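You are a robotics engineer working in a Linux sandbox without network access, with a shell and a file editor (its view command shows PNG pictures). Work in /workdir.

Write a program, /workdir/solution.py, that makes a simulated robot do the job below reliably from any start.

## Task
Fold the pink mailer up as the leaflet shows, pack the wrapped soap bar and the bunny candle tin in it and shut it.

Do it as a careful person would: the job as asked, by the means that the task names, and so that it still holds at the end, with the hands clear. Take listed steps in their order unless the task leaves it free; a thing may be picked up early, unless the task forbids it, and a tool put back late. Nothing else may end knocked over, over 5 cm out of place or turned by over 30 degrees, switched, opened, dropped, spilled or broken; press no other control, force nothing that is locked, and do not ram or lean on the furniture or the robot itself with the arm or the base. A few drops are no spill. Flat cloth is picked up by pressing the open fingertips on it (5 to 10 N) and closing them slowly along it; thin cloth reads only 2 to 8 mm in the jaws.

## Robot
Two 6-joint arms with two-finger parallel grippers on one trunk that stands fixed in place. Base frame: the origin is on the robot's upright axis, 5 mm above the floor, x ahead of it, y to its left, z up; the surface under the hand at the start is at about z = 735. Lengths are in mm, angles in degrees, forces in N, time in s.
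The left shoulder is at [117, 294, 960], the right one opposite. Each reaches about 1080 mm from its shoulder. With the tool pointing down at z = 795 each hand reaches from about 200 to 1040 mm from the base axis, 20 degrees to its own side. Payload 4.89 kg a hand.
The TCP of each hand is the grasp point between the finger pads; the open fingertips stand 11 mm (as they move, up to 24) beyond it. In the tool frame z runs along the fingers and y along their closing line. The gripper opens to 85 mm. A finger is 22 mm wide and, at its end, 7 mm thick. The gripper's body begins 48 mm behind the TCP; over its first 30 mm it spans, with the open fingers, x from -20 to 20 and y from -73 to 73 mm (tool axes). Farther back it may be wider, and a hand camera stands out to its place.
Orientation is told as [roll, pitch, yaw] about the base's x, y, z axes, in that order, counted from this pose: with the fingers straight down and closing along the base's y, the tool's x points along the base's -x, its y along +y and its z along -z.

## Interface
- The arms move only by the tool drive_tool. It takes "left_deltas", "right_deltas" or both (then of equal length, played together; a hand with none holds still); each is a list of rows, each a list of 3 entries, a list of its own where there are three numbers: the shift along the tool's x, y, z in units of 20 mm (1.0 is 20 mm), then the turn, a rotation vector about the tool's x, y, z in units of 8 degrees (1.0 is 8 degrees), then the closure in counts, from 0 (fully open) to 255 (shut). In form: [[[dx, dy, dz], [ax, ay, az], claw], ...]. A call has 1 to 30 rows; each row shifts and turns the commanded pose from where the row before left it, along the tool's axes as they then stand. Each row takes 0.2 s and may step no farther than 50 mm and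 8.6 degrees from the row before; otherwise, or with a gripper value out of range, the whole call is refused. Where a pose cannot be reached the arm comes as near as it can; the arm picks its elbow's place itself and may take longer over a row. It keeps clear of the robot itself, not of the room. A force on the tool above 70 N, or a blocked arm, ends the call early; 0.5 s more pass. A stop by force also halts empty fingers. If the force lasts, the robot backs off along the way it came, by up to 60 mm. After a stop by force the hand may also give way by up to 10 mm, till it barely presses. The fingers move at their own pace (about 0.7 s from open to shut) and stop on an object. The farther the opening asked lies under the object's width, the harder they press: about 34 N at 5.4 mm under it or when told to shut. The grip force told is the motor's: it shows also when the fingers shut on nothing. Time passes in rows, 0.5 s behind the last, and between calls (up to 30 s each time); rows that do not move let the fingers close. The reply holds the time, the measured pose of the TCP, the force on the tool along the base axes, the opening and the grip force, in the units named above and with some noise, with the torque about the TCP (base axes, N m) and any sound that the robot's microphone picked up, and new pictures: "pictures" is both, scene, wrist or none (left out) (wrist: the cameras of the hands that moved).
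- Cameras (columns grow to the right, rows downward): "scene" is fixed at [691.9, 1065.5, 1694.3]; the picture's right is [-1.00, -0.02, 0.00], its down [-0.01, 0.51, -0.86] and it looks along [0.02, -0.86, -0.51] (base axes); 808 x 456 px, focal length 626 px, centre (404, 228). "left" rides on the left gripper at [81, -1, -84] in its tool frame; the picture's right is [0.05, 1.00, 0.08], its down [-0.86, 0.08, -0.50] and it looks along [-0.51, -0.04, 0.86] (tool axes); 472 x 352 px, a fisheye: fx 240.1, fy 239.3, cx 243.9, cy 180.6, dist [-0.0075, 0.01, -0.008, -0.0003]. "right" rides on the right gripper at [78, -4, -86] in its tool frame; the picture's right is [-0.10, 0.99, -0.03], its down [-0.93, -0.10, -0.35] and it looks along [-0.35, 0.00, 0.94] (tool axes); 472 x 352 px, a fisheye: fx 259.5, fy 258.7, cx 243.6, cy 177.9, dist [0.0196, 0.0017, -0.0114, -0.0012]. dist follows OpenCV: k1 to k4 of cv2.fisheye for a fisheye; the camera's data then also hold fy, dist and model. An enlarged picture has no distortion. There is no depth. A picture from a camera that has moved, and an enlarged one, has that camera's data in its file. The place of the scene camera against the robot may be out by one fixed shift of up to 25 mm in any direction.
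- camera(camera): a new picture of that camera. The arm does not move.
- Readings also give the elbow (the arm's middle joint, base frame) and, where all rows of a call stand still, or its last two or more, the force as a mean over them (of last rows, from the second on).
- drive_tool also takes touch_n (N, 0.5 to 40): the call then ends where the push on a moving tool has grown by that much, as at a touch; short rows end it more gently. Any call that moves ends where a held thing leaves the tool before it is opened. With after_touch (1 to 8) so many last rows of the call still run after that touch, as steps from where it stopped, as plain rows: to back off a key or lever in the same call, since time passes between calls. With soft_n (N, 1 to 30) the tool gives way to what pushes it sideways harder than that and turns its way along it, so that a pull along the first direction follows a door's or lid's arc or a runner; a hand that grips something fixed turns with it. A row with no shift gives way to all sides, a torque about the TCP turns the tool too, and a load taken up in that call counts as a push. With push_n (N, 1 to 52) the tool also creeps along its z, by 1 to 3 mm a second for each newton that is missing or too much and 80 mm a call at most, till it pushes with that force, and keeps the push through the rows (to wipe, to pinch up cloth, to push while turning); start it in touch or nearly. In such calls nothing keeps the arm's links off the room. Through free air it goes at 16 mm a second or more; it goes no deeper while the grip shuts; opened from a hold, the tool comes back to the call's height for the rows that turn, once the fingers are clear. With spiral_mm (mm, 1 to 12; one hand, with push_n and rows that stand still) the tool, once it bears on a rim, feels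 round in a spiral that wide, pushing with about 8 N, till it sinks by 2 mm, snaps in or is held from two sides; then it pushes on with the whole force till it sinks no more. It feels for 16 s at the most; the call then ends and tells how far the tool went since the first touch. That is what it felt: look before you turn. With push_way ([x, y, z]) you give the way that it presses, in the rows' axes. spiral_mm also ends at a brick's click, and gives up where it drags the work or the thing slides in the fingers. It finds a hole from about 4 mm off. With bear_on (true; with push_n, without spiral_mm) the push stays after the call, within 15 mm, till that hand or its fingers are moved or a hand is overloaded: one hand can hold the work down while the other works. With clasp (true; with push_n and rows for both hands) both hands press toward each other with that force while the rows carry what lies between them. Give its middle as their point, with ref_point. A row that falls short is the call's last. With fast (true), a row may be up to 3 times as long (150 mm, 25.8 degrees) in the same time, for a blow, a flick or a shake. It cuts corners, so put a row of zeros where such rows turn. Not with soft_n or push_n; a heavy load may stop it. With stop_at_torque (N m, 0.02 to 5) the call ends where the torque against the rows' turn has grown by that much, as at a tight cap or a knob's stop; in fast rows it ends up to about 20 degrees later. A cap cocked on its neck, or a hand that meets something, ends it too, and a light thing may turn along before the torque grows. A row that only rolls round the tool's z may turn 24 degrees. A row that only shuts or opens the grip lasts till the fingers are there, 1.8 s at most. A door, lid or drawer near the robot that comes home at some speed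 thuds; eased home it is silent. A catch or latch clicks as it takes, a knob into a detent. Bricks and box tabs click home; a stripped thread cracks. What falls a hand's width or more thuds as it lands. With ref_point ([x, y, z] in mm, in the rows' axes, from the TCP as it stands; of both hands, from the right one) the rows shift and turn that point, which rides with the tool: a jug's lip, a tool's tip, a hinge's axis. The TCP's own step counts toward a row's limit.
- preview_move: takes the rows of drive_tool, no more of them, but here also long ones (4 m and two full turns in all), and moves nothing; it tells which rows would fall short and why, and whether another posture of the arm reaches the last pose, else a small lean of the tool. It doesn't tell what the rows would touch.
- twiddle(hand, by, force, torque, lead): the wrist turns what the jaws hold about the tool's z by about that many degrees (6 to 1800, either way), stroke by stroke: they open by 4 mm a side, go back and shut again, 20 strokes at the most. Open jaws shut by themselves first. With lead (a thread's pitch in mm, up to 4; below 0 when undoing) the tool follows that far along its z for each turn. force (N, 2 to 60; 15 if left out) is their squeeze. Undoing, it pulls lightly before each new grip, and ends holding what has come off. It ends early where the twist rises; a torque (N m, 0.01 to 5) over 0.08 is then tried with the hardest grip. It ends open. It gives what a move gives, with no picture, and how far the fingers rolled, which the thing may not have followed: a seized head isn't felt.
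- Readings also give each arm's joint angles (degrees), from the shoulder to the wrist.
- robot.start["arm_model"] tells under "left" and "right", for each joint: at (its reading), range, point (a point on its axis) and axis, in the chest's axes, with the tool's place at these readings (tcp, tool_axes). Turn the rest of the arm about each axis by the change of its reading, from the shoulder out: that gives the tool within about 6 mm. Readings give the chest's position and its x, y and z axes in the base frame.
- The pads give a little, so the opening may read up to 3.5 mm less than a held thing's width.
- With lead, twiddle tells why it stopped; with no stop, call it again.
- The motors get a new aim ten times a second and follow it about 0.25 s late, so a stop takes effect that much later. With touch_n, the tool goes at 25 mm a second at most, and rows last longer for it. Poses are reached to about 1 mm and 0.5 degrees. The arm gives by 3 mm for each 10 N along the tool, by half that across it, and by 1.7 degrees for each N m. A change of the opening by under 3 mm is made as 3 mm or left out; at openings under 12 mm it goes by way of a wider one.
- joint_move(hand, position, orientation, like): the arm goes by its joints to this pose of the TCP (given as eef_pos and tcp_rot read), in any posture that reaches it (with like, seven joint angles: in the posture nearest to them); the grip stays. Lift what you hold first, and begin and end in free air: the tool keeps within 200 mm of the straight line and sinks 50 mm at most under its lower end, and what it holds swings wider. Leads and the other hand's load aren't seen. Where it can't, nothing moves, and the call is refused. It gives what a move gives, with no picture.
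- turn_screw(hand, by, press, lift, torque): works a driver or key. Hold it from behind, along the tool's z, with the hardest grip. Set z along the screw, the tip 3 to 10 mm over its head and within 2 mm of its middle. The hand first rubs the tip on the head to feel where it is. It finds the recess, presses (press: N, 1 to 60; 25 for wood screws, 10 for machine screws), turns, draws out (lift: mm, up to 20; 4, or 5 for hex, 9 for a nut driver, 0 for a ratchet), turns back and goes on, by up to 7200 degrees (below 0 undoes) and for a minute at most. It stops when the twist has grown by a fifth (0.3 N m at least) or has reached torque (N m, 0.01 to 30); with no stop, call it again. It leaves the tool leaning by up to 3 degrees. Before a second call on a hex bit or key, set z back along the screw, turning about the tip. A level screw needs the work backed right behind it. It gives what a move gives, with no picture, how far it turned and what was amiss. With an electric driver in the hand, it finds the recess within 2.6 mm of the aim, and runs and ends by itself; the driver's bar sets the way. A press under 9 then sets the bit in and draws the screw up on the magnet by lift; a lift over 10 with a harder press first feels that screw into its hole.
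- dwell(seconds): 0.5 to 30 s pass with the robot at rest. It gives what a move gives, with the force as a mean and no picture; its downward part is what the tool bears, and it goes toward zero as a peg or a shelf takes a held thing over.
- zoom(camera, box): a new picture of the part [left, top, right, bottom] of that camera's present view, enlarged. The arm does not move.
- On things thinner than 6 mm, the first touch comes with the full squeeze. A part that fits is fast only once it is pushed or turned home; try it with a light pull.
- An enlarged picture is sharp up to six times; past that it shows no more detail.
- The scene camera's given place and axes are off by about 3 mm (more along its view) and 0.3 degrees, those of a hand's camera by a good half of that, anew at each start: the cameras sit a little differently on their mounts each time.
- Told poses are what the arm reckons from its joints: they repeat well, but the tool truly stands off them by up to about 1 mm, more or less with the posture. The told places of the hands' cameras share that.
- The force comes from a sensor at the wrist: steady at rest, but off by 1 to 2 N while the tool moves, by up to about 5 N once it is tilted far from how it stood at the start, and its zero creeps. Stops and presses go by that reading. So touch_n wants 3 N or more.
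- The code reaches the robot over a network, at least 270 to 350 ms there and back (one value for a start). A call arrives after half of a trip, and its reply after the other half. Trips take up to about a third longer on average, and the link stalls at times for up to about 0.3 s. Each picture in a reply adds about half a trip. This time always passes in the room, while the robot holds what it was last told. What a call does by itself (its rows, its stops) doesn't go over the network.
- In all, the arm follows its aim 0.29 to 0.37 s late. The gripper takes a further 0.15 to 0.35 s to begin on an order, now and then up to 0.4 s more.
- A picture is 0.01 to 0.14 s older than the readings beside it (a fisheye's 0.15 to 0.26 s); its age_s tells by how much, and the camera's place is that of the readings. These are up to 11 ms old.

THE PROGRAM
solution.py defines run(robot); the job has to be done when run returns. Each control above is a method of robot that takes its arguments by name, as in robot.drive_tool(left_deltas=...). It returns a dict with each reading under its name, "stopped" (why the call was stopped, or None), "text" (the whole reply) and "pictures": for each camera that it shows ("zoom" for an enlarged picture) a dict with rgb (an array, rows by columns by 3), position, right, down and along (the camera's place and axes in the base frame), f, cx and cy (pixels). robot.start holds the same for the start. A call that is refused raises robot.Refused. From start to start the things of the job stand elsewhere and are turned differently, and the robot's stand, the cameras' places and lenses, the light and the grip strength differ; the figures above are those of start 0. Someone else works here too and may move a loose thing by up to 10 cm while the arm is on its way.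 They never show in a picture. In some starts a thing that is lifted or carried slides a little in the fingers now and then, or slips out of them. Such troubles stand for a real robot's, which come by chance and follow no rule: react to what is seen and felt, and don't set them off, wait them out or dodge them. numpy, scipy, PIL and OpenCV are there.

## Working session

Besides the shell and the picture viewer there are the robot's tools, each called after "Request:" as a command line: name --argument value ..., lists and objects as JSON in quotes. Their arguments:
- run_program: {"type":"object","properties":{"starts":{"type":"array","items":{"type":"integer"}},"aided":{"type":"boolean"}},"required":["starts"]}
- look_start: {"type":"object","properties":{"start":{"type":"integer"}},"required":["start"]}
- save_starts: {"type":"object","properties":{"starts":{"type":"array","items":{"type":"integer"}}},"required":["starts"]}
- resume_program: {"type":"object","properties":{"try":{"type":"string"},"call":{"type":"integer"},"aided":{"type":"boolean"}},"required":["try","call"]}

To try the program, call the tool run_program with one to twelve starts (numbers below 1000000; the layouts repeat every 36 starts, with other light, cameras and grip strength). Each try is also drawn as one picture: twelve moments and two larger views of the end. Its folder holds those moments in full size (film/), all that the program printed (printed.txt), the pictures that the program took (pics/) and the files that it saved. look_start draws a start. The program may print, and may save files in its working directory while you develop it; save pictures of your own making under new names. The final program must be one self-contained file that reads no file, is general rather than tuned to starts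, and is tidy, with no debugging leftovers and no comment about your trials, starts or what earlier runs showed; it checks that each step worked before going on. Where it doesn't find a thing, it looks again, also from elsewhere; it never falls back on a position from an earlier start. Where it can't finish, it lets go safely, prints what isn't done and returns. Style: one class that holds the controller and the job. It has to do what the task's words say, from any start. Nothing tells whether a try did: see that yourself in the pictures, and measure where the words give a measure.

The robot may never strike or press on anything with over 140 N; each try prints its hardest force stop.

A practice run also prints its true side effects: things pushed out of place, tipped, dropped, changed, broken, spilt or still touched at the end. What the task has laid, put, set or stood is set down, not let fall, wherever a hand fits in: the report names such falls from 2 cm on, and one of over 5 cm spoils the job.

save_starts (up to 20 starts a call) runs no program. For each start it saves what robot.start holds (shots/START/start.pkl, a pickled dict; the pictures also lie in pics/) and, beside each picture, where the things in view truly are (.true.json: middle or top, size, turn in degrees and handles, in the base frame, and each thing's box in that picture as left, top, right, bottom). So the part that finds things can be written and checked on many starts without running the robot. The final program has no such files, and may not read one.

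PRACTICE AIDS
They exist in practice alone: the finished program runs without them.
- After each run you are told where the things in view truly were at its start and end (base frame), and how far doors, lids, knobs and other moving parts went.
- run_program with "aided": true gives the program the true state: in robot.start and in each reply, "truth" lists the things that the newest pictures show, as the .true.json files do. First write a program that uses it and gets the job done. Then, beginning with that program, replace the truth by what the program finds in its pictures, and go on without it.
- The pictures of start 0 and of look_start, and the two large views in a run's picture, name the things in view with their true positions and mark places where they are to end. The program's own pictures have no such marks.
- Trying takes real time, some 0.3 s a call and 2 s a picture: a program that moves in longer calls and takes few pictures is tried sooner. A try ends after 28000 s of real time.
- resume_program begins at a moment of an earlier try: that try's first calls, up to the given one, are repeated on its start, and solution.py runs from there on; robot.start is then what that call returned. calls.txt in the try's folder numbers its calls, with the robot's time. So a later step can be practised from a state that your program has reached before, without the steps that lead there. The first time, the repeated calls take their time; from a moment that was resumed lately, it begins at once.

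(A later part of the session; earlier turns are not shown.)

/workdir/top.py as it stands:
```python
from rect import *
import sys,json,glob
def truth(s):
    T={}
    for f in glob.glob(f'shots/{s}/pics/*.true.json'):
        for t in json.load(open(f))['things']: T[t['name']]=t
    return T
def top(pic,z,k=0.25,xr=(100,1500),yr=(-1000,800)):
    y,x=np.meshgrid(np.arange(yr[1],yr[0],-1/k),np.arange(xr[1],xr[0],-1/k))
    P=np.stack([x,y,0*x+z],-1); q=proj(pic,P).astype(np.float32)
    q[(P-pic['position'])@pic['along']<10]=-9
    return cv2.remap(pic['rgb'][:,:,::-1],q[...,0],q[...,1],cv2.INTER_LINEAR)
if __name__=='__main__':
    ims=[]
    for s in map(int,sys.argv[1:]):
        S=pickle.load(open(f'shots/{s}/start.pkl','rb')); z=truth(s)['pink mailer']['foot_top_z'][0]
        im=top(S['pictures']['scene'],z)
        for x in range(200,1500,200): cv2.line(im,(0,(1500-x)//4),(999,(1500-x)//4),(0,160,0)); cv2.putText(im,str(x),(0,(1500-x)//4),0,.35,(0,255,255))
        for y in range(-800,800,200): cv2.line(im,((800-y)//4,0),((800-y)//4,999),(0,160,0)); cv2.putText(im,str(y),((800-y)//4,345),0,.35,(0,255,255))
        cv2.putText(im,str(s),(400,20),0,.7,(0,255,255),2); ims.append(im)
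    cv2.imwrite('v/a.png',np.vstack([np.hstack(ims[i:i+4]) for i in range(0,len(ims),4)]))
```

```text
truly, at the end (base frame, mm): pink mailer middle [611.0, -351.0, 736.0], turned -37.0 degrees; wrapped soap bar middle [779.0, 8.0, 745.0], turned 62.0 degrees; pink mailer inside top [613.0, -347.0, 737.0], turned -37.0 degrees; bunny candle tin middle [527.0, -532.0, 744.0], turned -59.0 degrees; flowered carousel column middle [584.0, 392.0, 793.0], turned -54.0 degrees; pink mailer left back ear middle [570.0, -218.0, 736.0], turned to 0.0 degrees (shut 90.0, open 0.0); pink mailer left outer wall middle [511.0, -275.0, 736.0], turned to -0.0 degrees (shut 90.0, open 0.0); pink mailer left wall top middle [484.0, -254.0, 736.0], turned to -0.0 degrees (shut 90.0, open 0.0); striped carousel roof middle [679.0, 293.0, 760.0], turned -154.0 degrees; pink mailer left lid wing middle [626.0, -156.0, 736.0], turned to 0.0 degrees (shut 90.0, open 0.0); pink mailer left inner wall middle [456.0, -234.0, 736.0], turned to -0.0 degrees (shut 90.0, open 0.0)
truly, parts that move: pink mailer left lid wing turns from 90 (shut) to 0 (open) degrees: 0 at the start, 0 to 0 on the way, 0 at the end; pink mailer left back ear turns from 90 (shut) to 0 (open) degrees: 0 at the start, 0 to 0 on the way, 0 at the end; pink mailer left front ear turns from 90 (shut) to 0 (open) degrees: -0 at the start, -0 to -0 on the way, -0 at the end; pink mailer tuck flap turns from 90 (shut) to 0 (open) degrees: -0 at the start, -0 to -0 on the way, -0 at the end; pink mailer left inner wall turns from 90 (shut) to 0 (open) degrees: -0 at the start, -0 to -0 on the way, -0 at the end; pink mailer lid turns from 90 (shut) to 0 (open) degrees: -0 at the start, -0 to -0 on the way, -0 at the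 end; pink mailer left wall top turns from 90 (shut) to 0 (open) degrees: -0 at the start, -0 to -0 on the way, -0 at the end; pink mailer front wall turns from 90 (shut) to 0 (open) degrees: 0 at the start, 0 to 0 on the way, 0 at the end

start 10: the program ran to its end; ended at 6 s after 2 calls; force stops 0; side effects: none; picture: runs/033_start10/film.png
truly, at the start (base frame, mm): pink mailer middle [671.0, -469.0, 748.0], turned 63.0 degrees; wrapped soap bar middle [712.0, -106.0, 756.0], turned 107.0 degrees; pink mailer inside top [668.0, -467.0, 750.0], turned 63.0 degrees; bunny candle tin middle [809.0, -690.0, 756.0], turned -17.0 degrees; striped carousel roof middle [811.0, 76.0, 771.0], turned -119.0 degrees; pink mailer right lid wing middle [574.0, -300.0, 748.0], turned to 0.0 degrees (shut 90.0, open 0.0); pink mailer left lid wing middle [477.0, -486.0, 748.0], turned to 0.0 degrees (shut 90.0, open 0.0); pink mailer left back ear middle [547.0, -531.0, 748.0], turned to 0.0 degrees (shut 90.0, open 0.0); pink mailer tuck flap middle [456.0, -357.0, 748.0], turned to -0.0 degrees (shut 90.0, open 0.0); pink mailer right back ear middle [651.0, -331.0, 748.0], turned to 0.0 degrees (shut 90.0, open 0.0); pink mailer lid middle [525.0, -393.0, 748.0], turned to -0.0 degrees (shut 90.0, open 0.0); flowered carousel column middle [775.0, 251.0, 803.0], turned -102.0 degrees; pink mailer right inner wall middle [761.0, -297.0, 748.0], turned to -0.0 degrees (shut 90.0, open 0.0); pink mailer left inner wall middle [582.0, -640.0, 748.0], turned to -0.0 degrees (shut 90.0, open 0.0); pink mailer right wall top middle [745.0, -327.0, 748.0], turned to -0.0 degrees (shut 90.0, open 0.0); pink mailer left wall top middle [598.0, -610.0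, 748.0], turned to -0.0 degrees (shut 90.0, open 0.0)
truly, at the end (base frame, mm): pink mailer middle [671.0, -469.0, 748.0], turned 63.0 degrees; wrapped soap bar middle [712.0, -106.0, 756.0], turned 107.0 degrees; pink mailer inside top [668.0, -467.0, 750.0], turned 63.0 degrees; bunny candle tin middle [809.0, -690.0, 756.0], turned -17.0 degrees; flowered carousel column middle [775.0, 251.0, 803.0], turned -102.0 degrees; pink mailer right lid wing middle [574.0, -300.0, 748.0], turned to 0.0 degrees (shut 90.0, open 0.0); pink mailer right back ear middle [651.0, -331.0, 748.0], turned to 0.0 degrees (shut 90.0, open 0.0)
truly, parts that move: pink mailer right lid wing turns from 90 (shut) to 0 (open) degrees: 0 at the start, 0 to 0 on the way, 0 at the end; pink mailer left lid wing turns from 90 (shut) to 0 (open) degrees: 0 at the start, 0 to 0 on the way, 0 at the end; pink mailer left back ear turns from 90 (shut) to 0 (open) degrees: 0 at the start, 0 to 0 on the way, 0 at the end; pink mailer tuck flap turns from 90 (shut) to 0 (open) degrees: -0 at the start, -0 to -0 on the way, -0 at the end; pink mailer right back ear turns from 90 (shut) to 0 (open) degrees: 0 at the start, 0 to 0 on the way, 0 at the end; pink mailer lid turns from 90 (shut) to 0 (open) degrees: -0 at the start, -0 to -0 on the way, -0 at the end; pink mailer right inner wall turns from 90 (shut) to 0 (open) degrees: -0 at the start, -0 to -0 on the way, -0 at the end; pink mailer left inner wall turns from 90 (shut) to 0 (open) degrees: -0 at the start, -0 to -0 on the way, -0 at the end

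start 13: the program ran to its end; ended at 5 s after 2 calls; force stops 0; side effects: none; picture: runs/033_start13/film.png
truly, at the start (base frame, mm): pink mailer middle [628.0, -134.0, 744.0], turned 165.0 degrees; wrapped soap bar middle [855.0, -447.0, 753.0], turned 109.0 degrees; pink mailer inside top [627.0, -138.0, 746.0], turned 165.0 degrees; bunny candle tin middle [868.0, 148.0, 752.0], turned -85.0 degrees; pink mailer tuck flap middle [566.0, -368.0, 744.0], turned to -0.0 degrees (shut 90.0, open 0.0); pink mailer left lid wing middle [687.0, -320.0, 744.0], turned to 0.0 degrees (shut 90.0, open 0.0); pink mailer lid middle [586.0, -293.0, 744.0], turned to -0.0 degrees (shut 90.0, open 0.0); pink mailer front wall middle [649.0, -54.0, 744.0], turned to 0.0 degrees (shut 90.0, open 0.0); pink mailer right front ear middle [540.0, -26.0, 744.0], turned to -0.0 degrees (shut 90.0, open 0.0); pink mailer left back ear middle [716.0, -241.0, 744.0], turned to 0.0 degrees (shut 90.0, open 0.0); pink mailer back wall middle [607.0, -214.0, 744.0], turned to -0.0 degrees (shut 90.0, open 0.0); pink mailer left front ear middle [758.0, -84.0, 744.0], turned to -0.0 degrees (shut 90.0, open 0.0); pink mailer right lid wing middle [484.0, -265.0, 744.0], turned to 0.0 degrees (shut 90.0, open 0.0); pink mailer right outer wall middle [507.0, -101.0, 744.0], turned to -0.0 degrees (shut 90.0, open 0.0); pink mailer right wall top middle [474.0, -92.0, 744.0], turned to -0.0 degrees (shut 90.0, open 0.0); pink mailer right back ear middle [498.0, -183.0, 744.0], turned to 0.0 degrees (shut 90.0, open 0.0)
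truly, at the end (base frame, mm): pink mailer middle [628.0, -134.0, 744.0], turned 165.0 degrees; wrapped soap bar middle [855.0, -447.0, 753.0], turned 109.0 degrees; pink mailer inside top [627.0, -138.0, 746.0], turned 165.0 degrees; bunny candle tin middle [868.0, 148.0, 752.0], turned -85.0 degrees; pink mailer back wall middle [607.0, -214.0, 744.0], turned to -0.0 degrees (shut 90.0, open 0.0); pink mailer right back ear middle [498.0, -183.0, 744.0], turned to 0.0 degrees (shut 90.0, open 0.0); pink mailer lid middle [586.0, -293.0, 744.0], turned to -0.0 degrees (shut 90.0, open 0.0); pink mailer right lid wing middle [484.0, -265.0, 744.0], turned to 0.0 degrees (shut 90.0, open 0.0); pink mailer right outer wall middle [507.0, -101.0, 744.0], turned to -0.0 degrees (shut 90.0, open 0.0)
truly, parts that move: pink mailer tuck flap turns from 90 (shut) to 0 (open) degrees: -0 at the start, -0 to -0 on the way, -0 at the end; pink mailer left lid wing turns from 90 (shut) to 0 (open) degrees: 0 at the start, 0 to 0 on the way, 0 at the end; pink mailer lid turns from 90 (shut) to 0 (open) degrees: -0 at the start, -0 to -0 on the way, -0 at the end; pink mailer front wall turns from 90 (shut) to 0 (open) degrees: 0 at the start, 0 to 0 on the way, 0 at the end; pink mailer right front ear turns from 90 (shut) to 0 (open) degrees: -0 at the start, -0 to -0 on the way, -0 at the end; pink mailer left back ear turns from 90 (shut) to 0 (open) degrees: 0 at the start, 0 to 0 on the way, 0 at the end; pink mailer back wall turns from 90 (shut) to 0 (open) degrees: -0 at the start, -0 to -0 on the way, -0 at the end; pink mailer left front ear turns from 90 (shut) to 0 (open) degrees: -0 at the start, -0 to -0 on the way, -0 at the end

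start 17: the program ran to its end; ended at 5 s after 2 calls; force stops 0; side effects: none; picture: runs/033_start17/film.png
truly, at the start (base frame, mm): pink mailer middle [752.0, -99.0, 748.0], turned 16.0 degrees; wrapped soap bar middle [865.0, -448.0, 756.0], turned 116.0 degrees; pink mailer inside top [751.0, -95.0, 749.0], turned 16.0 degrees; bunny candle tin middle [1039.0, 91.0, 756.0], turned -164.0 degrees; pink mailer left lid wing middle [605.0, 29.0, 748.0], turned to 0.0 degrees (shut 90.0, open 0.0); pink mailer tuck flap middle [684.0, 133.0, 748.0], turned to -0.0 degrees (shut 90.0, open 0.0); pink mailer lid middle [706.0, 59.0, 748.0], turned to -0.0 degrees (shut 90.0, open 0.0); pink mailer left back ear middle [621.0, -52.0, 748.0], turned to 0.0 degrees (shut 90.0, open 0.0); pink mailer back wall middle [729.0, -19.0, 748.0], turned to -0.0 degrees (shut 90.0, open 0.0); pink mailer left outer wall middle [632.0, -134.0, 748.0], turned to -0.0 degrees (shut 90.0, open 0.0); pink mailer left wall top middle [598.0, -144.0, 748.0], turned to -0.0 degrees (shut 90.0, open 0.0); pink mailer left inner wall middle [566.0, -154.0, 748.0], turned to -0.0 degrees (shut 90.0, open 0.0); pink mailer right lid wing middle [807.0, 88.0, 748.0], turned to 0.0 degrees (shut 90.0, open 0.0); pink mailer left front ear middle [667.0, -209.0, 748.0], turned to -0.0 degrees (shut 90.0, open 0.0); pink mailer right back ear middle [837.0, 10.0, 748.0], turned to 0.0 degrees (shut 90.0, open 0.0); pink mailer front wall middle [775.0, -179.0, 748.0], turned to 0.0 degrees (shut 90.0, open 0.0)
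truly, at the end (base frame, mm): pink mailer middle [752.0, -99.0, 748.0], turned 16.0 degrees; wrapped soap bar middle [865.0, -448.0, 756.0], turned 116.0 degrees; pink mailer inside top [751.0, -95.0, 749.0], turned 16.0 degrees; bunny candle tin middle [1039.0, 91.0, 756.0], turned -164.0 degrees; pink mailer left inner wall middle [566.0, -154.0, 748.0], turned to -0.0 degrees (shut 90.0, open 0.0); pink mailer left wall top middle [598.0, -144.0, 748.0], turned to -0.0 degrees (shut 90.0, open 0.0); pink mailer left front ear middle [667.0, -209.0, 748.0], turned to -0.0 degrees (shut 90.0, open 0.0); pink mailer left outer wall middle [632.0, -134.0, 748.0], turned to -0.0 degrees (shut 90.0, open 0.0); pink mailer tuck flap middle [684.0, 133.0, 748.0], turned to -0.0 degrees (shut 90.0, open 0.0)
truly, parts that move: pink mailer left lid wing turns from 90 (shut) to 0 (open) degrees: 0 at the start, 0 to 0 on the way, 0 at the end; pink mailer tuck flap turns from 90 (shut) to 0 (open) degrees: -0 at the start, -0 to -0 on the way, -0 at the end; pink mailer lid turns from 90 (shut) to 0 (open) degrees: -0 at the start, -0 to -0 on the way, -0 at the end; pink mailer left back ear turns from 90 (shut) to 0 (open) degrees: 0 at the start, 0 to 0 on the way, 0 at the end; pink mailer back wall turns from 90 (shut) to 0 (open) degrees: -0 at the start, -0 to -0 on the way, -0 at the end; pink mailer left outer wall turns from 90 (shut) to 0 (open) degrees: -0 at the start, -0 to -0 on the way, -0 at the end; pink mailer left wall top turns from 90 (shut) to 0 (open) degrees: -0 at the start, -0 to -0 on the way, -0 at the end; pink mailer left inner wall turns from 90 (shut) to 0 (open) degrees: -0 at the start, -0 to -0 on the way, -0 at the end

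start 19: the program ran to its end; ended at 6 s after 2 calls; force stops 0; side effects: none; picture: runs/033_start19/film.png
truly, at the start (base frame, mm): pink mailer middle [640.0, -447.0, 749.0], turned 58.0 degrees; wrapped soap bar middle [705.0, -681.0, 759.0], turned 6.0 degrees; pink mailer inside top [636.0, -445.0, 750.0], turned 58.0 degrees; bunny candle tin middle [691.0, -198.0, 756.0], turned 23.0 degrees; pink mailer left inner wall middle [537.0, -612.0, 749.0], turned to -0.0 degrees (shut 90.0, open 0.0); pink mailer left wall top middle [555.0, -583.0, 749.0], turned to -0.0 degrees (shut 90.0, open 0.0); pink mailer left back ear middle [511.0, -500.0, 749.0], turned to 0.0 degrees (shut 90.0, open 0.0); pink mailer left outer wall middle [573.0, -553.0, 749.0], turned to -0.0 degrees (shut 90.0, open 0.0); pink mailer left lid wing middle [445.0, -449.0, 749.0], turned to 0.0 degrees (shut 90.0, open 0.0); pink mailer left front ear middle [649.0, -586.0, 749.0], turned to -0.0 degrees (shut 90.0, open 0.0); pink mailer back wall middle [569.0, -403.0, 749.0], turned to -0.0 degrees (shut 90.0, open 0.0); pink mailer lid middle [500.0, -360.0, 749.0], turned to -0.0 degrees (shut 90.0, open 0.0); pink mailer right lid wing middle [556.0, -271.0, 749.0], turned to 0.0 degrees (shut 90.0, open 0.0); striped carousel roof middle [775.0, 147.0, 770.0], turned -79.0 degrees; pink mailer tuck flap middle [434.0, -319.0, 749.0], turned to -0.0 degrees (shut 90.0, open 0.0); pink mailer front wall middle [710.0, -491.0, 749.0], turned to 0.0 degrees (shut 90.0, open 0.0)
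truly, at the end (base frame, mm): pink mailer middle [640.0, -447.0, 749.0], turned 58.0 degrees; wrapped soap bar middle [705.0, -681.0, 759.0], turned 6.0 degrees; pink mailer inside top [636.0, -445.0, 750.0], turned 58.0 degrees; bunny candle tin middle [691.0, -198.0, 756.0], turned 23.0 degrees; flowered carousel column middle [726.0, 331.0, 807.0], turned -97.0 degrees; pink mailer right lid wing middle [556.0, -271.0, 749.0], turned to 0.0 degrees (shut 90.0, open 0.0); pink mailer right back ear middle [630.0, -309.0, 749.0], turned to 0.0 degrees (shut 90.0, open 0.0); pink mailer lid middle [500.0, -360.0, 749.0], turned to -0.0 degrees (shut 90.0, open 0.0)
truly, parts that move: pink mailer left inner wall turns from 90 (shut) to 0 (open) degrees: -0 at the start, -0 to -0 on the way, -0 at the end; pink mailer left wall top turns from 90 (shut) to 0 (open) degrees: -0 at the start, -0 to -0 on the way, -0 at the end; pink mailer left back ear turns from 90 (shut) to 0 (open) degrees: 0 at the start, 0 to 0 on the way, 0 at the end; pink mailer left outer wall turns from 90 (shut) to 0 (open) degrees: -0 at the start, -0 to -0 on the way, -0 at the end; pink mailer left lid wing turns from 90 (shut) to 0 (open) degrees: 0 at the start, 0 to 0 on the way, 0 at the end; pink mailer left front ear turns from 90 (shut) to 0 (open) degrees: -0 at the start, -0 to -0 on the way, -0 at the end; pink mailer back wall turns from 90 (shut) to 0 (open) degrees: -0 at the start, -0 to -0 on the way, -0 at the end; pink mailer lid turns from 90 (shut) to 0 (open) degrees: -0 at the start, -0 to -0 on the way, -0 at the end

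start 22: the program ran to its end; ended at 5 s after 2 calls; force stops 0; side effects: none; picture: runs/033_start22/film.png
truly, at the start (base frame, mm): pink mailer middle [782.0, -11.0, 740.0], turned 36.0 degrees; wrapped soap bar middle [958.0, -259.0, 750.0], turned 111.0 degrees; pink mailer inside top [779.0, -8.0, 742.0], turned 36.0 degrees; bunny candle tin middle [837.0, 240.0, 748.0], turned 170.0 degrees; pink mailer tuck flap middle [640.0, 185.0, 740.0], turned to -0.0 degrees (shut 90.0, open 0.0); pink mailer lid middle [686.0, 122.0, 740.0], turned to -0.0 degrees (shut 90.0, open 0.0); pink mailer left lid wing middle [600.0, 61.0, 740.0], turned to 0.0 degrees (shut 90.0, open 0.0); pink mailer left inner wall middle [624.0, -124.0, 740.0], turned to -0.0 degrees (shut 90.0, open 0.0); pink mailer left wall top middle [652.0, -105.0, 740.0], turned to -0.0 degrees (shut 90.0, open 0.0); pink mailer right lid wing middle [771.0, 184.0, 740.0], turned to 0.0 degrees (shut 90.0, open 0.0); pink mailer back wall middle [733.0, 56.0, 740.0], turned to -0.0 degrees (shut 90.0, open 0.0); pink mailer left outer wall middle [680.0, -84.0, 740.0], turned to -0.0 degrees (shut 90.0, open 0.0); pink mailer left back ear middle [643.0, -11.0, 740.0], turned to 0.0 degrees (shut 90.0, open 0.0); pink mailer left front ear middle [738.0, -143.0, 740.0], turned to -0.0 degrees (shut 90.0, open 0.0); pink mailer right back ear middle [825.0, 121.0, 740.0], turned to 0.0 degrees (shut 90.0, open 0.0); pink mailer right outer wall middle [883.0, 62.0, 740.0], turned to -0.0 degrees (shut 90.0, open 0.0)
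truly, at the end (base frame, mm): pink mailer middle [782.0, -11.0, 740.0], turned 36.0 degrees; wrapped soap bar middle [958.0, -259.0, 750.0], turned 111.0 degrees; pink mailer inside top [779.0, -8.0, 742.0], turned 36.0 degrees; bunny candle tin middle [837.0, 240.0, 748.0], turned 170.0 degrees; pink mailer tuck flap middle [640.0, 185.0, 740.0], turned to -0.0 degrees (shut 90.0, open 0.0); pink mailer left inner wall middle [624.0, -124.0, 740.0], turned to -0.0 degrees (shut 90.0, open 0.0)
truly, parts that move: pink mailer tuck flap turns from 90 (shut) to 0 (open) degrees: -0 at the start, -0 to -0 on the way, -0 at the end; pink mailer lid turns from 90 (shut) to 0 (open) degrees: -0 at the start, -0 to -0 on the way, -0 at the end; pink mailer left lid wing turns from 90 (shut) to 0 (open) degrees: 0 at the start, 0 to 0 on the way, 0 at the end; pink mailer left inner wall turns from 90 (shut) to 0 (open) degrees: -0 at the start, -0 to -0 on the way, -0 at the end; pink mailer left wall top turns from 90 (shut) to 0 (open) degrees: -0 at the start, -0 to -0 on the way, -0 at the end; pink mailer right lid wing turns from 90 (shut) to 0 (open) degrees: 0 at the start, 0 to 0 on the way, 0 at the end; pink mailer back wall turns from 90 (shut) to 0 (open) degrees: -0 at the start, -0 to -0 on the way, -0 at the end; pink mailer left outer wall turns from 90 (shut) to 0 (open) degrees: -0 at the start, -0 to -0 on the way, -0 at the end

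start 28: the program ran to its end; ended at 5 s after 2 calls; force stops 0; side effects: none; picture: runs/033_start28/film.png
truly, at the start (base frame, mm): pink mailer middle [571.0, -227.0, 747.0], turned -137.0 degrees; wrapped soap bar middle [788.0, 13.0, 757.0], turned -87.0 degrees; pink mailer inside top [573.0, -230.0, 749.0], turned -137.0 degrees; bunny candle tin middle [508.0, -506.0, 755.0], turned -41.0 degrees; pink mailer right lid wing middle [606.0, -419.0, 747.0], turned to 0.0 degrees (shut 90.0, open 0.0); pink mailer right back ear middle [544.0, -363.0, 747.0], turned to 0.0 degrees (shut 90.0, open 0.0); pink mailer right inner wall middle [429.0, -359.0, 747.0], turned to -0.0 degrees (shut 90.0, open 0.0); pink mailer right wall top middle [454.0, -336.0, 747.0], turned to -0.0 degrees (shut 90.0, open 0.0); pink mailer right outer wall middle [479.0, -312.0, 747.0], turned to -0.0 degrees (shut 90.0, open 0.0); pink mailer lid middle [683.0, -347.0, 747.0], turned to -0.0 degrees (shut 90.0, open 0.0); pink mailer tuck flap middle [736.0, -404.0, 747.0], turned to -0.0 degrees (shut 90.0, open 0.0); pink mailer back wall middle [627.0, -288.0, 747.0], turned to -0.0 degrees (shut 90.0, open 0.0); pink mailer left front ear middle [597.0, -90.0, 747.0], turned to -0.0 degrees (shut 90.0, open 0.0); pink mailer right front ear middle [433.0, -244.0, 747.0], turned to -0.0 degrees (shut 90.0, open 0.0); pink mailer left wall top middle [687.0, -118.0, 747.0], turned to -0.0 degrees (shut 90.0, open 0.0); pink mailer left inner wall middle [712.0, -94.0, 747.0], turned to -0.0 degrees (shut 90.0, open 0.0)
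truly, at the end (base frame, mm): pink mailer middle [571.0, -227.0, 747.0], turned -137.0 degrees; wrapped soap bar middle [788.0, 13.0, 757.0], turned -87.0 degrees; pink mailer inside top [573.0, -230.0, 749.0], turned -137.0 degrees; bunny candle tin middle [508.0, -506.0, 755.0], turned -41.0 degrees; striped carousel roof middle [645.0, 251.0, 769.0], turned -56.0 degrees; pink mailer front wall middle [514.0, -166.0, 747.0], turned to 0.0 degrees (shut 90.0, open 0.0); flowered carousel column middle [568.0, 446.0, 801.0], turned -133.0 degrees; pink mailer back wall middle [627.0, -288.0, 747.0], turned to -0.0 degrees (shut 90.0, open 0.0); pink mailer right outer wall middle [479.0, -312.0, 747.0], turned to -0.0 degrees (shut 90.0, open 0.0); pink mailer right front ear middle [433.0, -244.0, 747.0], turned to -0.0 degrees (shut 90.0, open 0.0); pink mailer left outer wall middle [662.0, -141.0, 747.0], turned to -0.0 degrees (shut 90.0, open 0.0); pink mailer left front ear middle [597.0, -90.0, 747.0], turned to -0.0 degrees (shut 90.0, open 0.0); pink mailer right back ear middle [544.0, -363.0, 747.0], turned to 0.0 degrees (shut 90.0, open 0.0); pink mailer left back ear middle [708.0, -210.0, 747.0], turned to 0.0 degrees (shut 90.0, open 0.0)
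truly, parts that move: pink mailer right lid wing turns from 90 (shut) to 0 (open) degrees: 0 at the start, 0 to 0 on the way, 0 at the end; pink mailer right back ear turns from 90 (shut) to 0 (open) degrees: 0 at the start, 0 to 0 on the way, 0 at the end; pink mailer right inner wall turns from 90 (shut) to 0 (open) degrees: -0 at the start, -0 to -0 on the way, -0 at the end; pink mailer right wall top turns from 90 (shut) to 0 (open) degrees: -0 at the start, -0 to -0 on the way, -0 at the end; pink mailer right outer wall turns from 90 (shut) to 0 (open) degrees: -0 at the start, -0 to -0 on the way, -0 at the end; pink mailer lid turns from 90 (shut) to 0 (open) degrees: -0 at the start, -0 to -0 on the way, -0 at the end; pink mailer tuck flap turns from 90 (shut) to 0 (open) degrees: -0 at the start, -0 to -0 on the way, -0 at the end; pink mailer back wall turns from 90 (shut) to 0 (open) degrees: -0 at the start, -0 to -0 on the way, -0 at the end

start 29: the program ran to its end; ended at 5 s after 2 calls; force stops 0; side effects: none; picture: runs/033_start29/film.png
truly, at the start (base frame, mm): pink mailer middle [504.0, -307.0, 747.0], turned -158.0 degrees; wrapped soap bar middle [804.0, -122.0, 757.0], turned 91.0 degrees; pink mailer inside top [506.0, -311.0, 749.0], turned -158.0 degrees; bunny candle tin middle [394.0, -602.0, 755.0], turned 154.0 degrees; pink mailer right back ear middle [431.0, -425.0, 747.0], turned to 0.0 degrees (shut 90.0, open 0.0); pink mailer right lid wing middle [469.0, -499.0, 747.0], turned to 0.0 degrees (shut 90.0, open 0.0); pink mailer right outer wall middle [388.0, -354.0, 747.0], turned to -0.0 degrees (shut 90.0, open 0.0); pink mailer right wall top middle [356.0, -367.0, 747.0], turned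 to -0.0 degrees (shut 90.0, open 0.0); pink mailer right inner wall middle [325.0, -380.0, 747.0], turned to -0.0 degrees (shut 90.0, open 0.0); pink mailer back wall middle [535.0, -384.0, 747.0], turned to -0.0 degrees (shut 90.0, open 0.0); pink mailer lid middle [566.0, -459.0, 747.0], turned to -0.0 degrees (shut 90.0, open 0.0); pink mailer right front ear middle [369.0, -274.0, 747.0], turned to -0.0 degrees (shut 90.0, open 0.0); striped carousel roof middle [646.0, 106.0, 772.0], turned -83.0 degrees; pink mailer tuck flap middle [596.0, -531.0, 747.0], turned to -0.0 degrees (shut 90.0, open 0.0); pink mailer front wall middle [473.0, -230.0, 747.0], turned to 0.0 degrees (shut 90.0, open 0.0); pink mailer left back ear middle [639.0, -340.0, 747.0], turned to 0.0 degrees (shut 90.0, open 0.0)
truly, at the end (base frame, mm): pink mailer middle [504.0, -307.0, 747.0], turned -158.0 degrees; wrapped soap bar middle [804.0, -122.0, 757.0], turned 91.0 degrees; pink mailer inside top [506.0, -311.0, 749.0], turned -158.0 degrees; bunny candle tin middle [394.0, -602.0, 755.0], turned 154.0 degrees; flowered carousel column middle [568.0, 278.0, 805.0], turned -102.0 degrees; pink mailer left front ear middle [577.0, -189.0, 747.0], turned to -0.0 degrees (shut 90.0, open 0.0); pink mailer left outer wall middle [620.0, -260.0, 747.0], turned to -0.0 degrees (shut 90.0, open 0.0); pink mailer front wall middle [473.0, -230.0, 747.0], turned to 0.0 degrees (shut 90.0, open 0.0); striped carousel roof middle [646.0, 106.0, 772.0], turned -83.0 degrees; pink mailer left wall top middle [652.0, -246.0, 747.0], turned to -0.0 degrees (shut 90.0, open 0.0); pink mailer left inner wall middle [683.0, -234.0, 747.0], turned to -0.0 degrees (shut 90.0, open 0.0); pink mailer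 left back ear middle [639.0, -340.0, 747.0], turned to 0.0 degrees (shut 90.0, open 0.0)
truly, parts that move: pink mailer right back ear turns from 90 (shut) to 0 (open) degrees: 0 at the start, 0 to 0 on the way, 0 at the end; pink mailer right lid wing turns from 90 (shut) to 0 (open) degrees: 0 at the start, 0 to 0 on the way, 0 at the end; pink mailer right outer wall turns from 90 (shut) to 0 (open) degrees: -0 at the start, -0 to -0 on the way, -0 at the end; pink mailer right wall top turns from 90 (shut) to 0 (open) degrees: -0 at the start, -0 to -0 on the way, -0 at the end; pink mailer right inner wall turns from 90 (shut) to 0 (open) degrees: -0 at the start, -0 to -0 on the way, -0 at the end; pink mailer back wall turns from 90 (shut) to 0 (open) degrees: -0 at the start, -0 to -0 on the way, -0 at the end; pink mailer lid turns from 90 (shut) to 0 (open) degrees: -0 at the start, -0 to -0 on the way, -0 at the end; pink mailer right front ear turns from 90 (shut) to 0 (open) degrees: -0 at the start, -0 to -0 on the way, -0 at the end

start 31: the program ran to its end; ended at 6 s after 2 calls; force stops 0; side effects: none; picture: runs/033_start31/film.png
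truly, at the start (base frame, mm): pink mailer middle [825.0, -307.0, 749.0], turned 26.0 degrees; wrapped soap bar middle [754.0, 50.0, 758.0], turned -47.0 degrees; pink mailer inside top [823.0, -304.0, 751.0], turned 26.0 degrees; bunny candle tin middle [914.0, -518.0, 757.0], turned 69.0 degrees; pink mailer left inner wall middle [652.0, -394.0, 749.0], turned to -0.0 degrees (shut 90.0, open 0.0); pink mailer left wall top middle [682.0, -378.0, 749.0], turned to -0.0 degrees (shut 90.0, open 0.0); pink mailer tuck flap middle [717.0, -90.0, 749.0], turned to -0.0 degrees (shut 90.0, open 0.0); pink mailer left outer wall middle [713.0, -363.0, 749.0], turned to -0.0 degrees (shut 90.0, open 0.0); pink mailer left front ear middle [761.0, -430.0, 749.0], turned to -0.0 degrees (shut 90.0, open 0.0); pink mailer left back ear middle [688.0, -284.0, 749.0], turned to 0.0 degrees (shut 90.0, open 0.0); striped carousel roof middle [806.0, 301.0, 770.0], turned -127.0 degrees; pink mailer left lid wing middle [658.0, -207.0, 749.0], turned to 0.0 degrees (shut 90.0, open 0.0); pink mailer lid middle [752.0, -160.0, 749.0], turned to -0.0 degrees (shut 90.0, open 0.0); pink mailer front wall middle [862.0, -381.0, 749.0], turned to 0.0 degrees (shut 90.0, open 0.0)
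truly, at the end (base frame, mm): pink mailer middle [825.0, -307.0, 749.0], turned 26.0 degrees; wrapped soap bar middle [754.0, 50.0, 758.0], turned -47.0 degrees; pink mailer inside top [823.0, -304.0, 751.0], turned 26.0 degrees; bunny candle tin middle [914.0, -518.0, 757.0], turned 69.0 degrees; pink mailer left lid wing middle [658.0, -207.0, 749.0], turned to 0.0 degrees (shut 90.0, open 0.0); pink mailer left back ear middle [688.0, -284.0, 749.0], turned to 0.0 degrees (shut 90.0, open 0.0)
truly, parts that move: pink mailer left inner wall turns from 90 (shut) to 0 (open) degrees: -0 at the start, -0 to -0 on the way, -0 at the end; pink mailer left wall top turns from 90 (shut) to 0 (open) degrees: -0 at the start, -0 to -0 on the way, -0 at the end; pink mailer tuck flap turns from 90 (shut) to 0 (open) degrees: -0 at the start, -0 to -0 on the way, -0 at the end; pink mailer left outer wall turns from 90 (shut) to 0 (open) degrees: -0 at the start, -0 to -0 on the way, -0 at the end; pink mailer left front ear turns from 90 (shut) to 0 (open) degrees: -0 at the start, -0 to -0 on the way, -0 at the end; pink mailer left back ear turns from 90 (shut) to 0 (open) degrees: 0 at the start, 0 to 0 on the way, 0 at the end; pink mailer left lid wing turns from 90 (shut) to 0 (open) degrees: 0 at the start, 0 to 0 on the way, 0 at the end; pink mailer lid turns from 90 (shut) to 0 (open) degrees: -0 at the start, -0 to -0 on the way, -0 at the end
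```

```bash
cd /workdir && cat > t.py <<'E'
from top import *
ims=[]
for s in (1,4,5,6,13,29):
    P,T=pickle.load(open(f'runs/033_start{s}/survey.pkl','rb'))
    ims.append(np.hstack([top(p,741,0.22,(100,1400),(-1000,900)) for p in P[2:]]))
cv2.imwrite('v/a.png',np.vstack(ims))
E
python3 t.py
```

```text
(no output)
```

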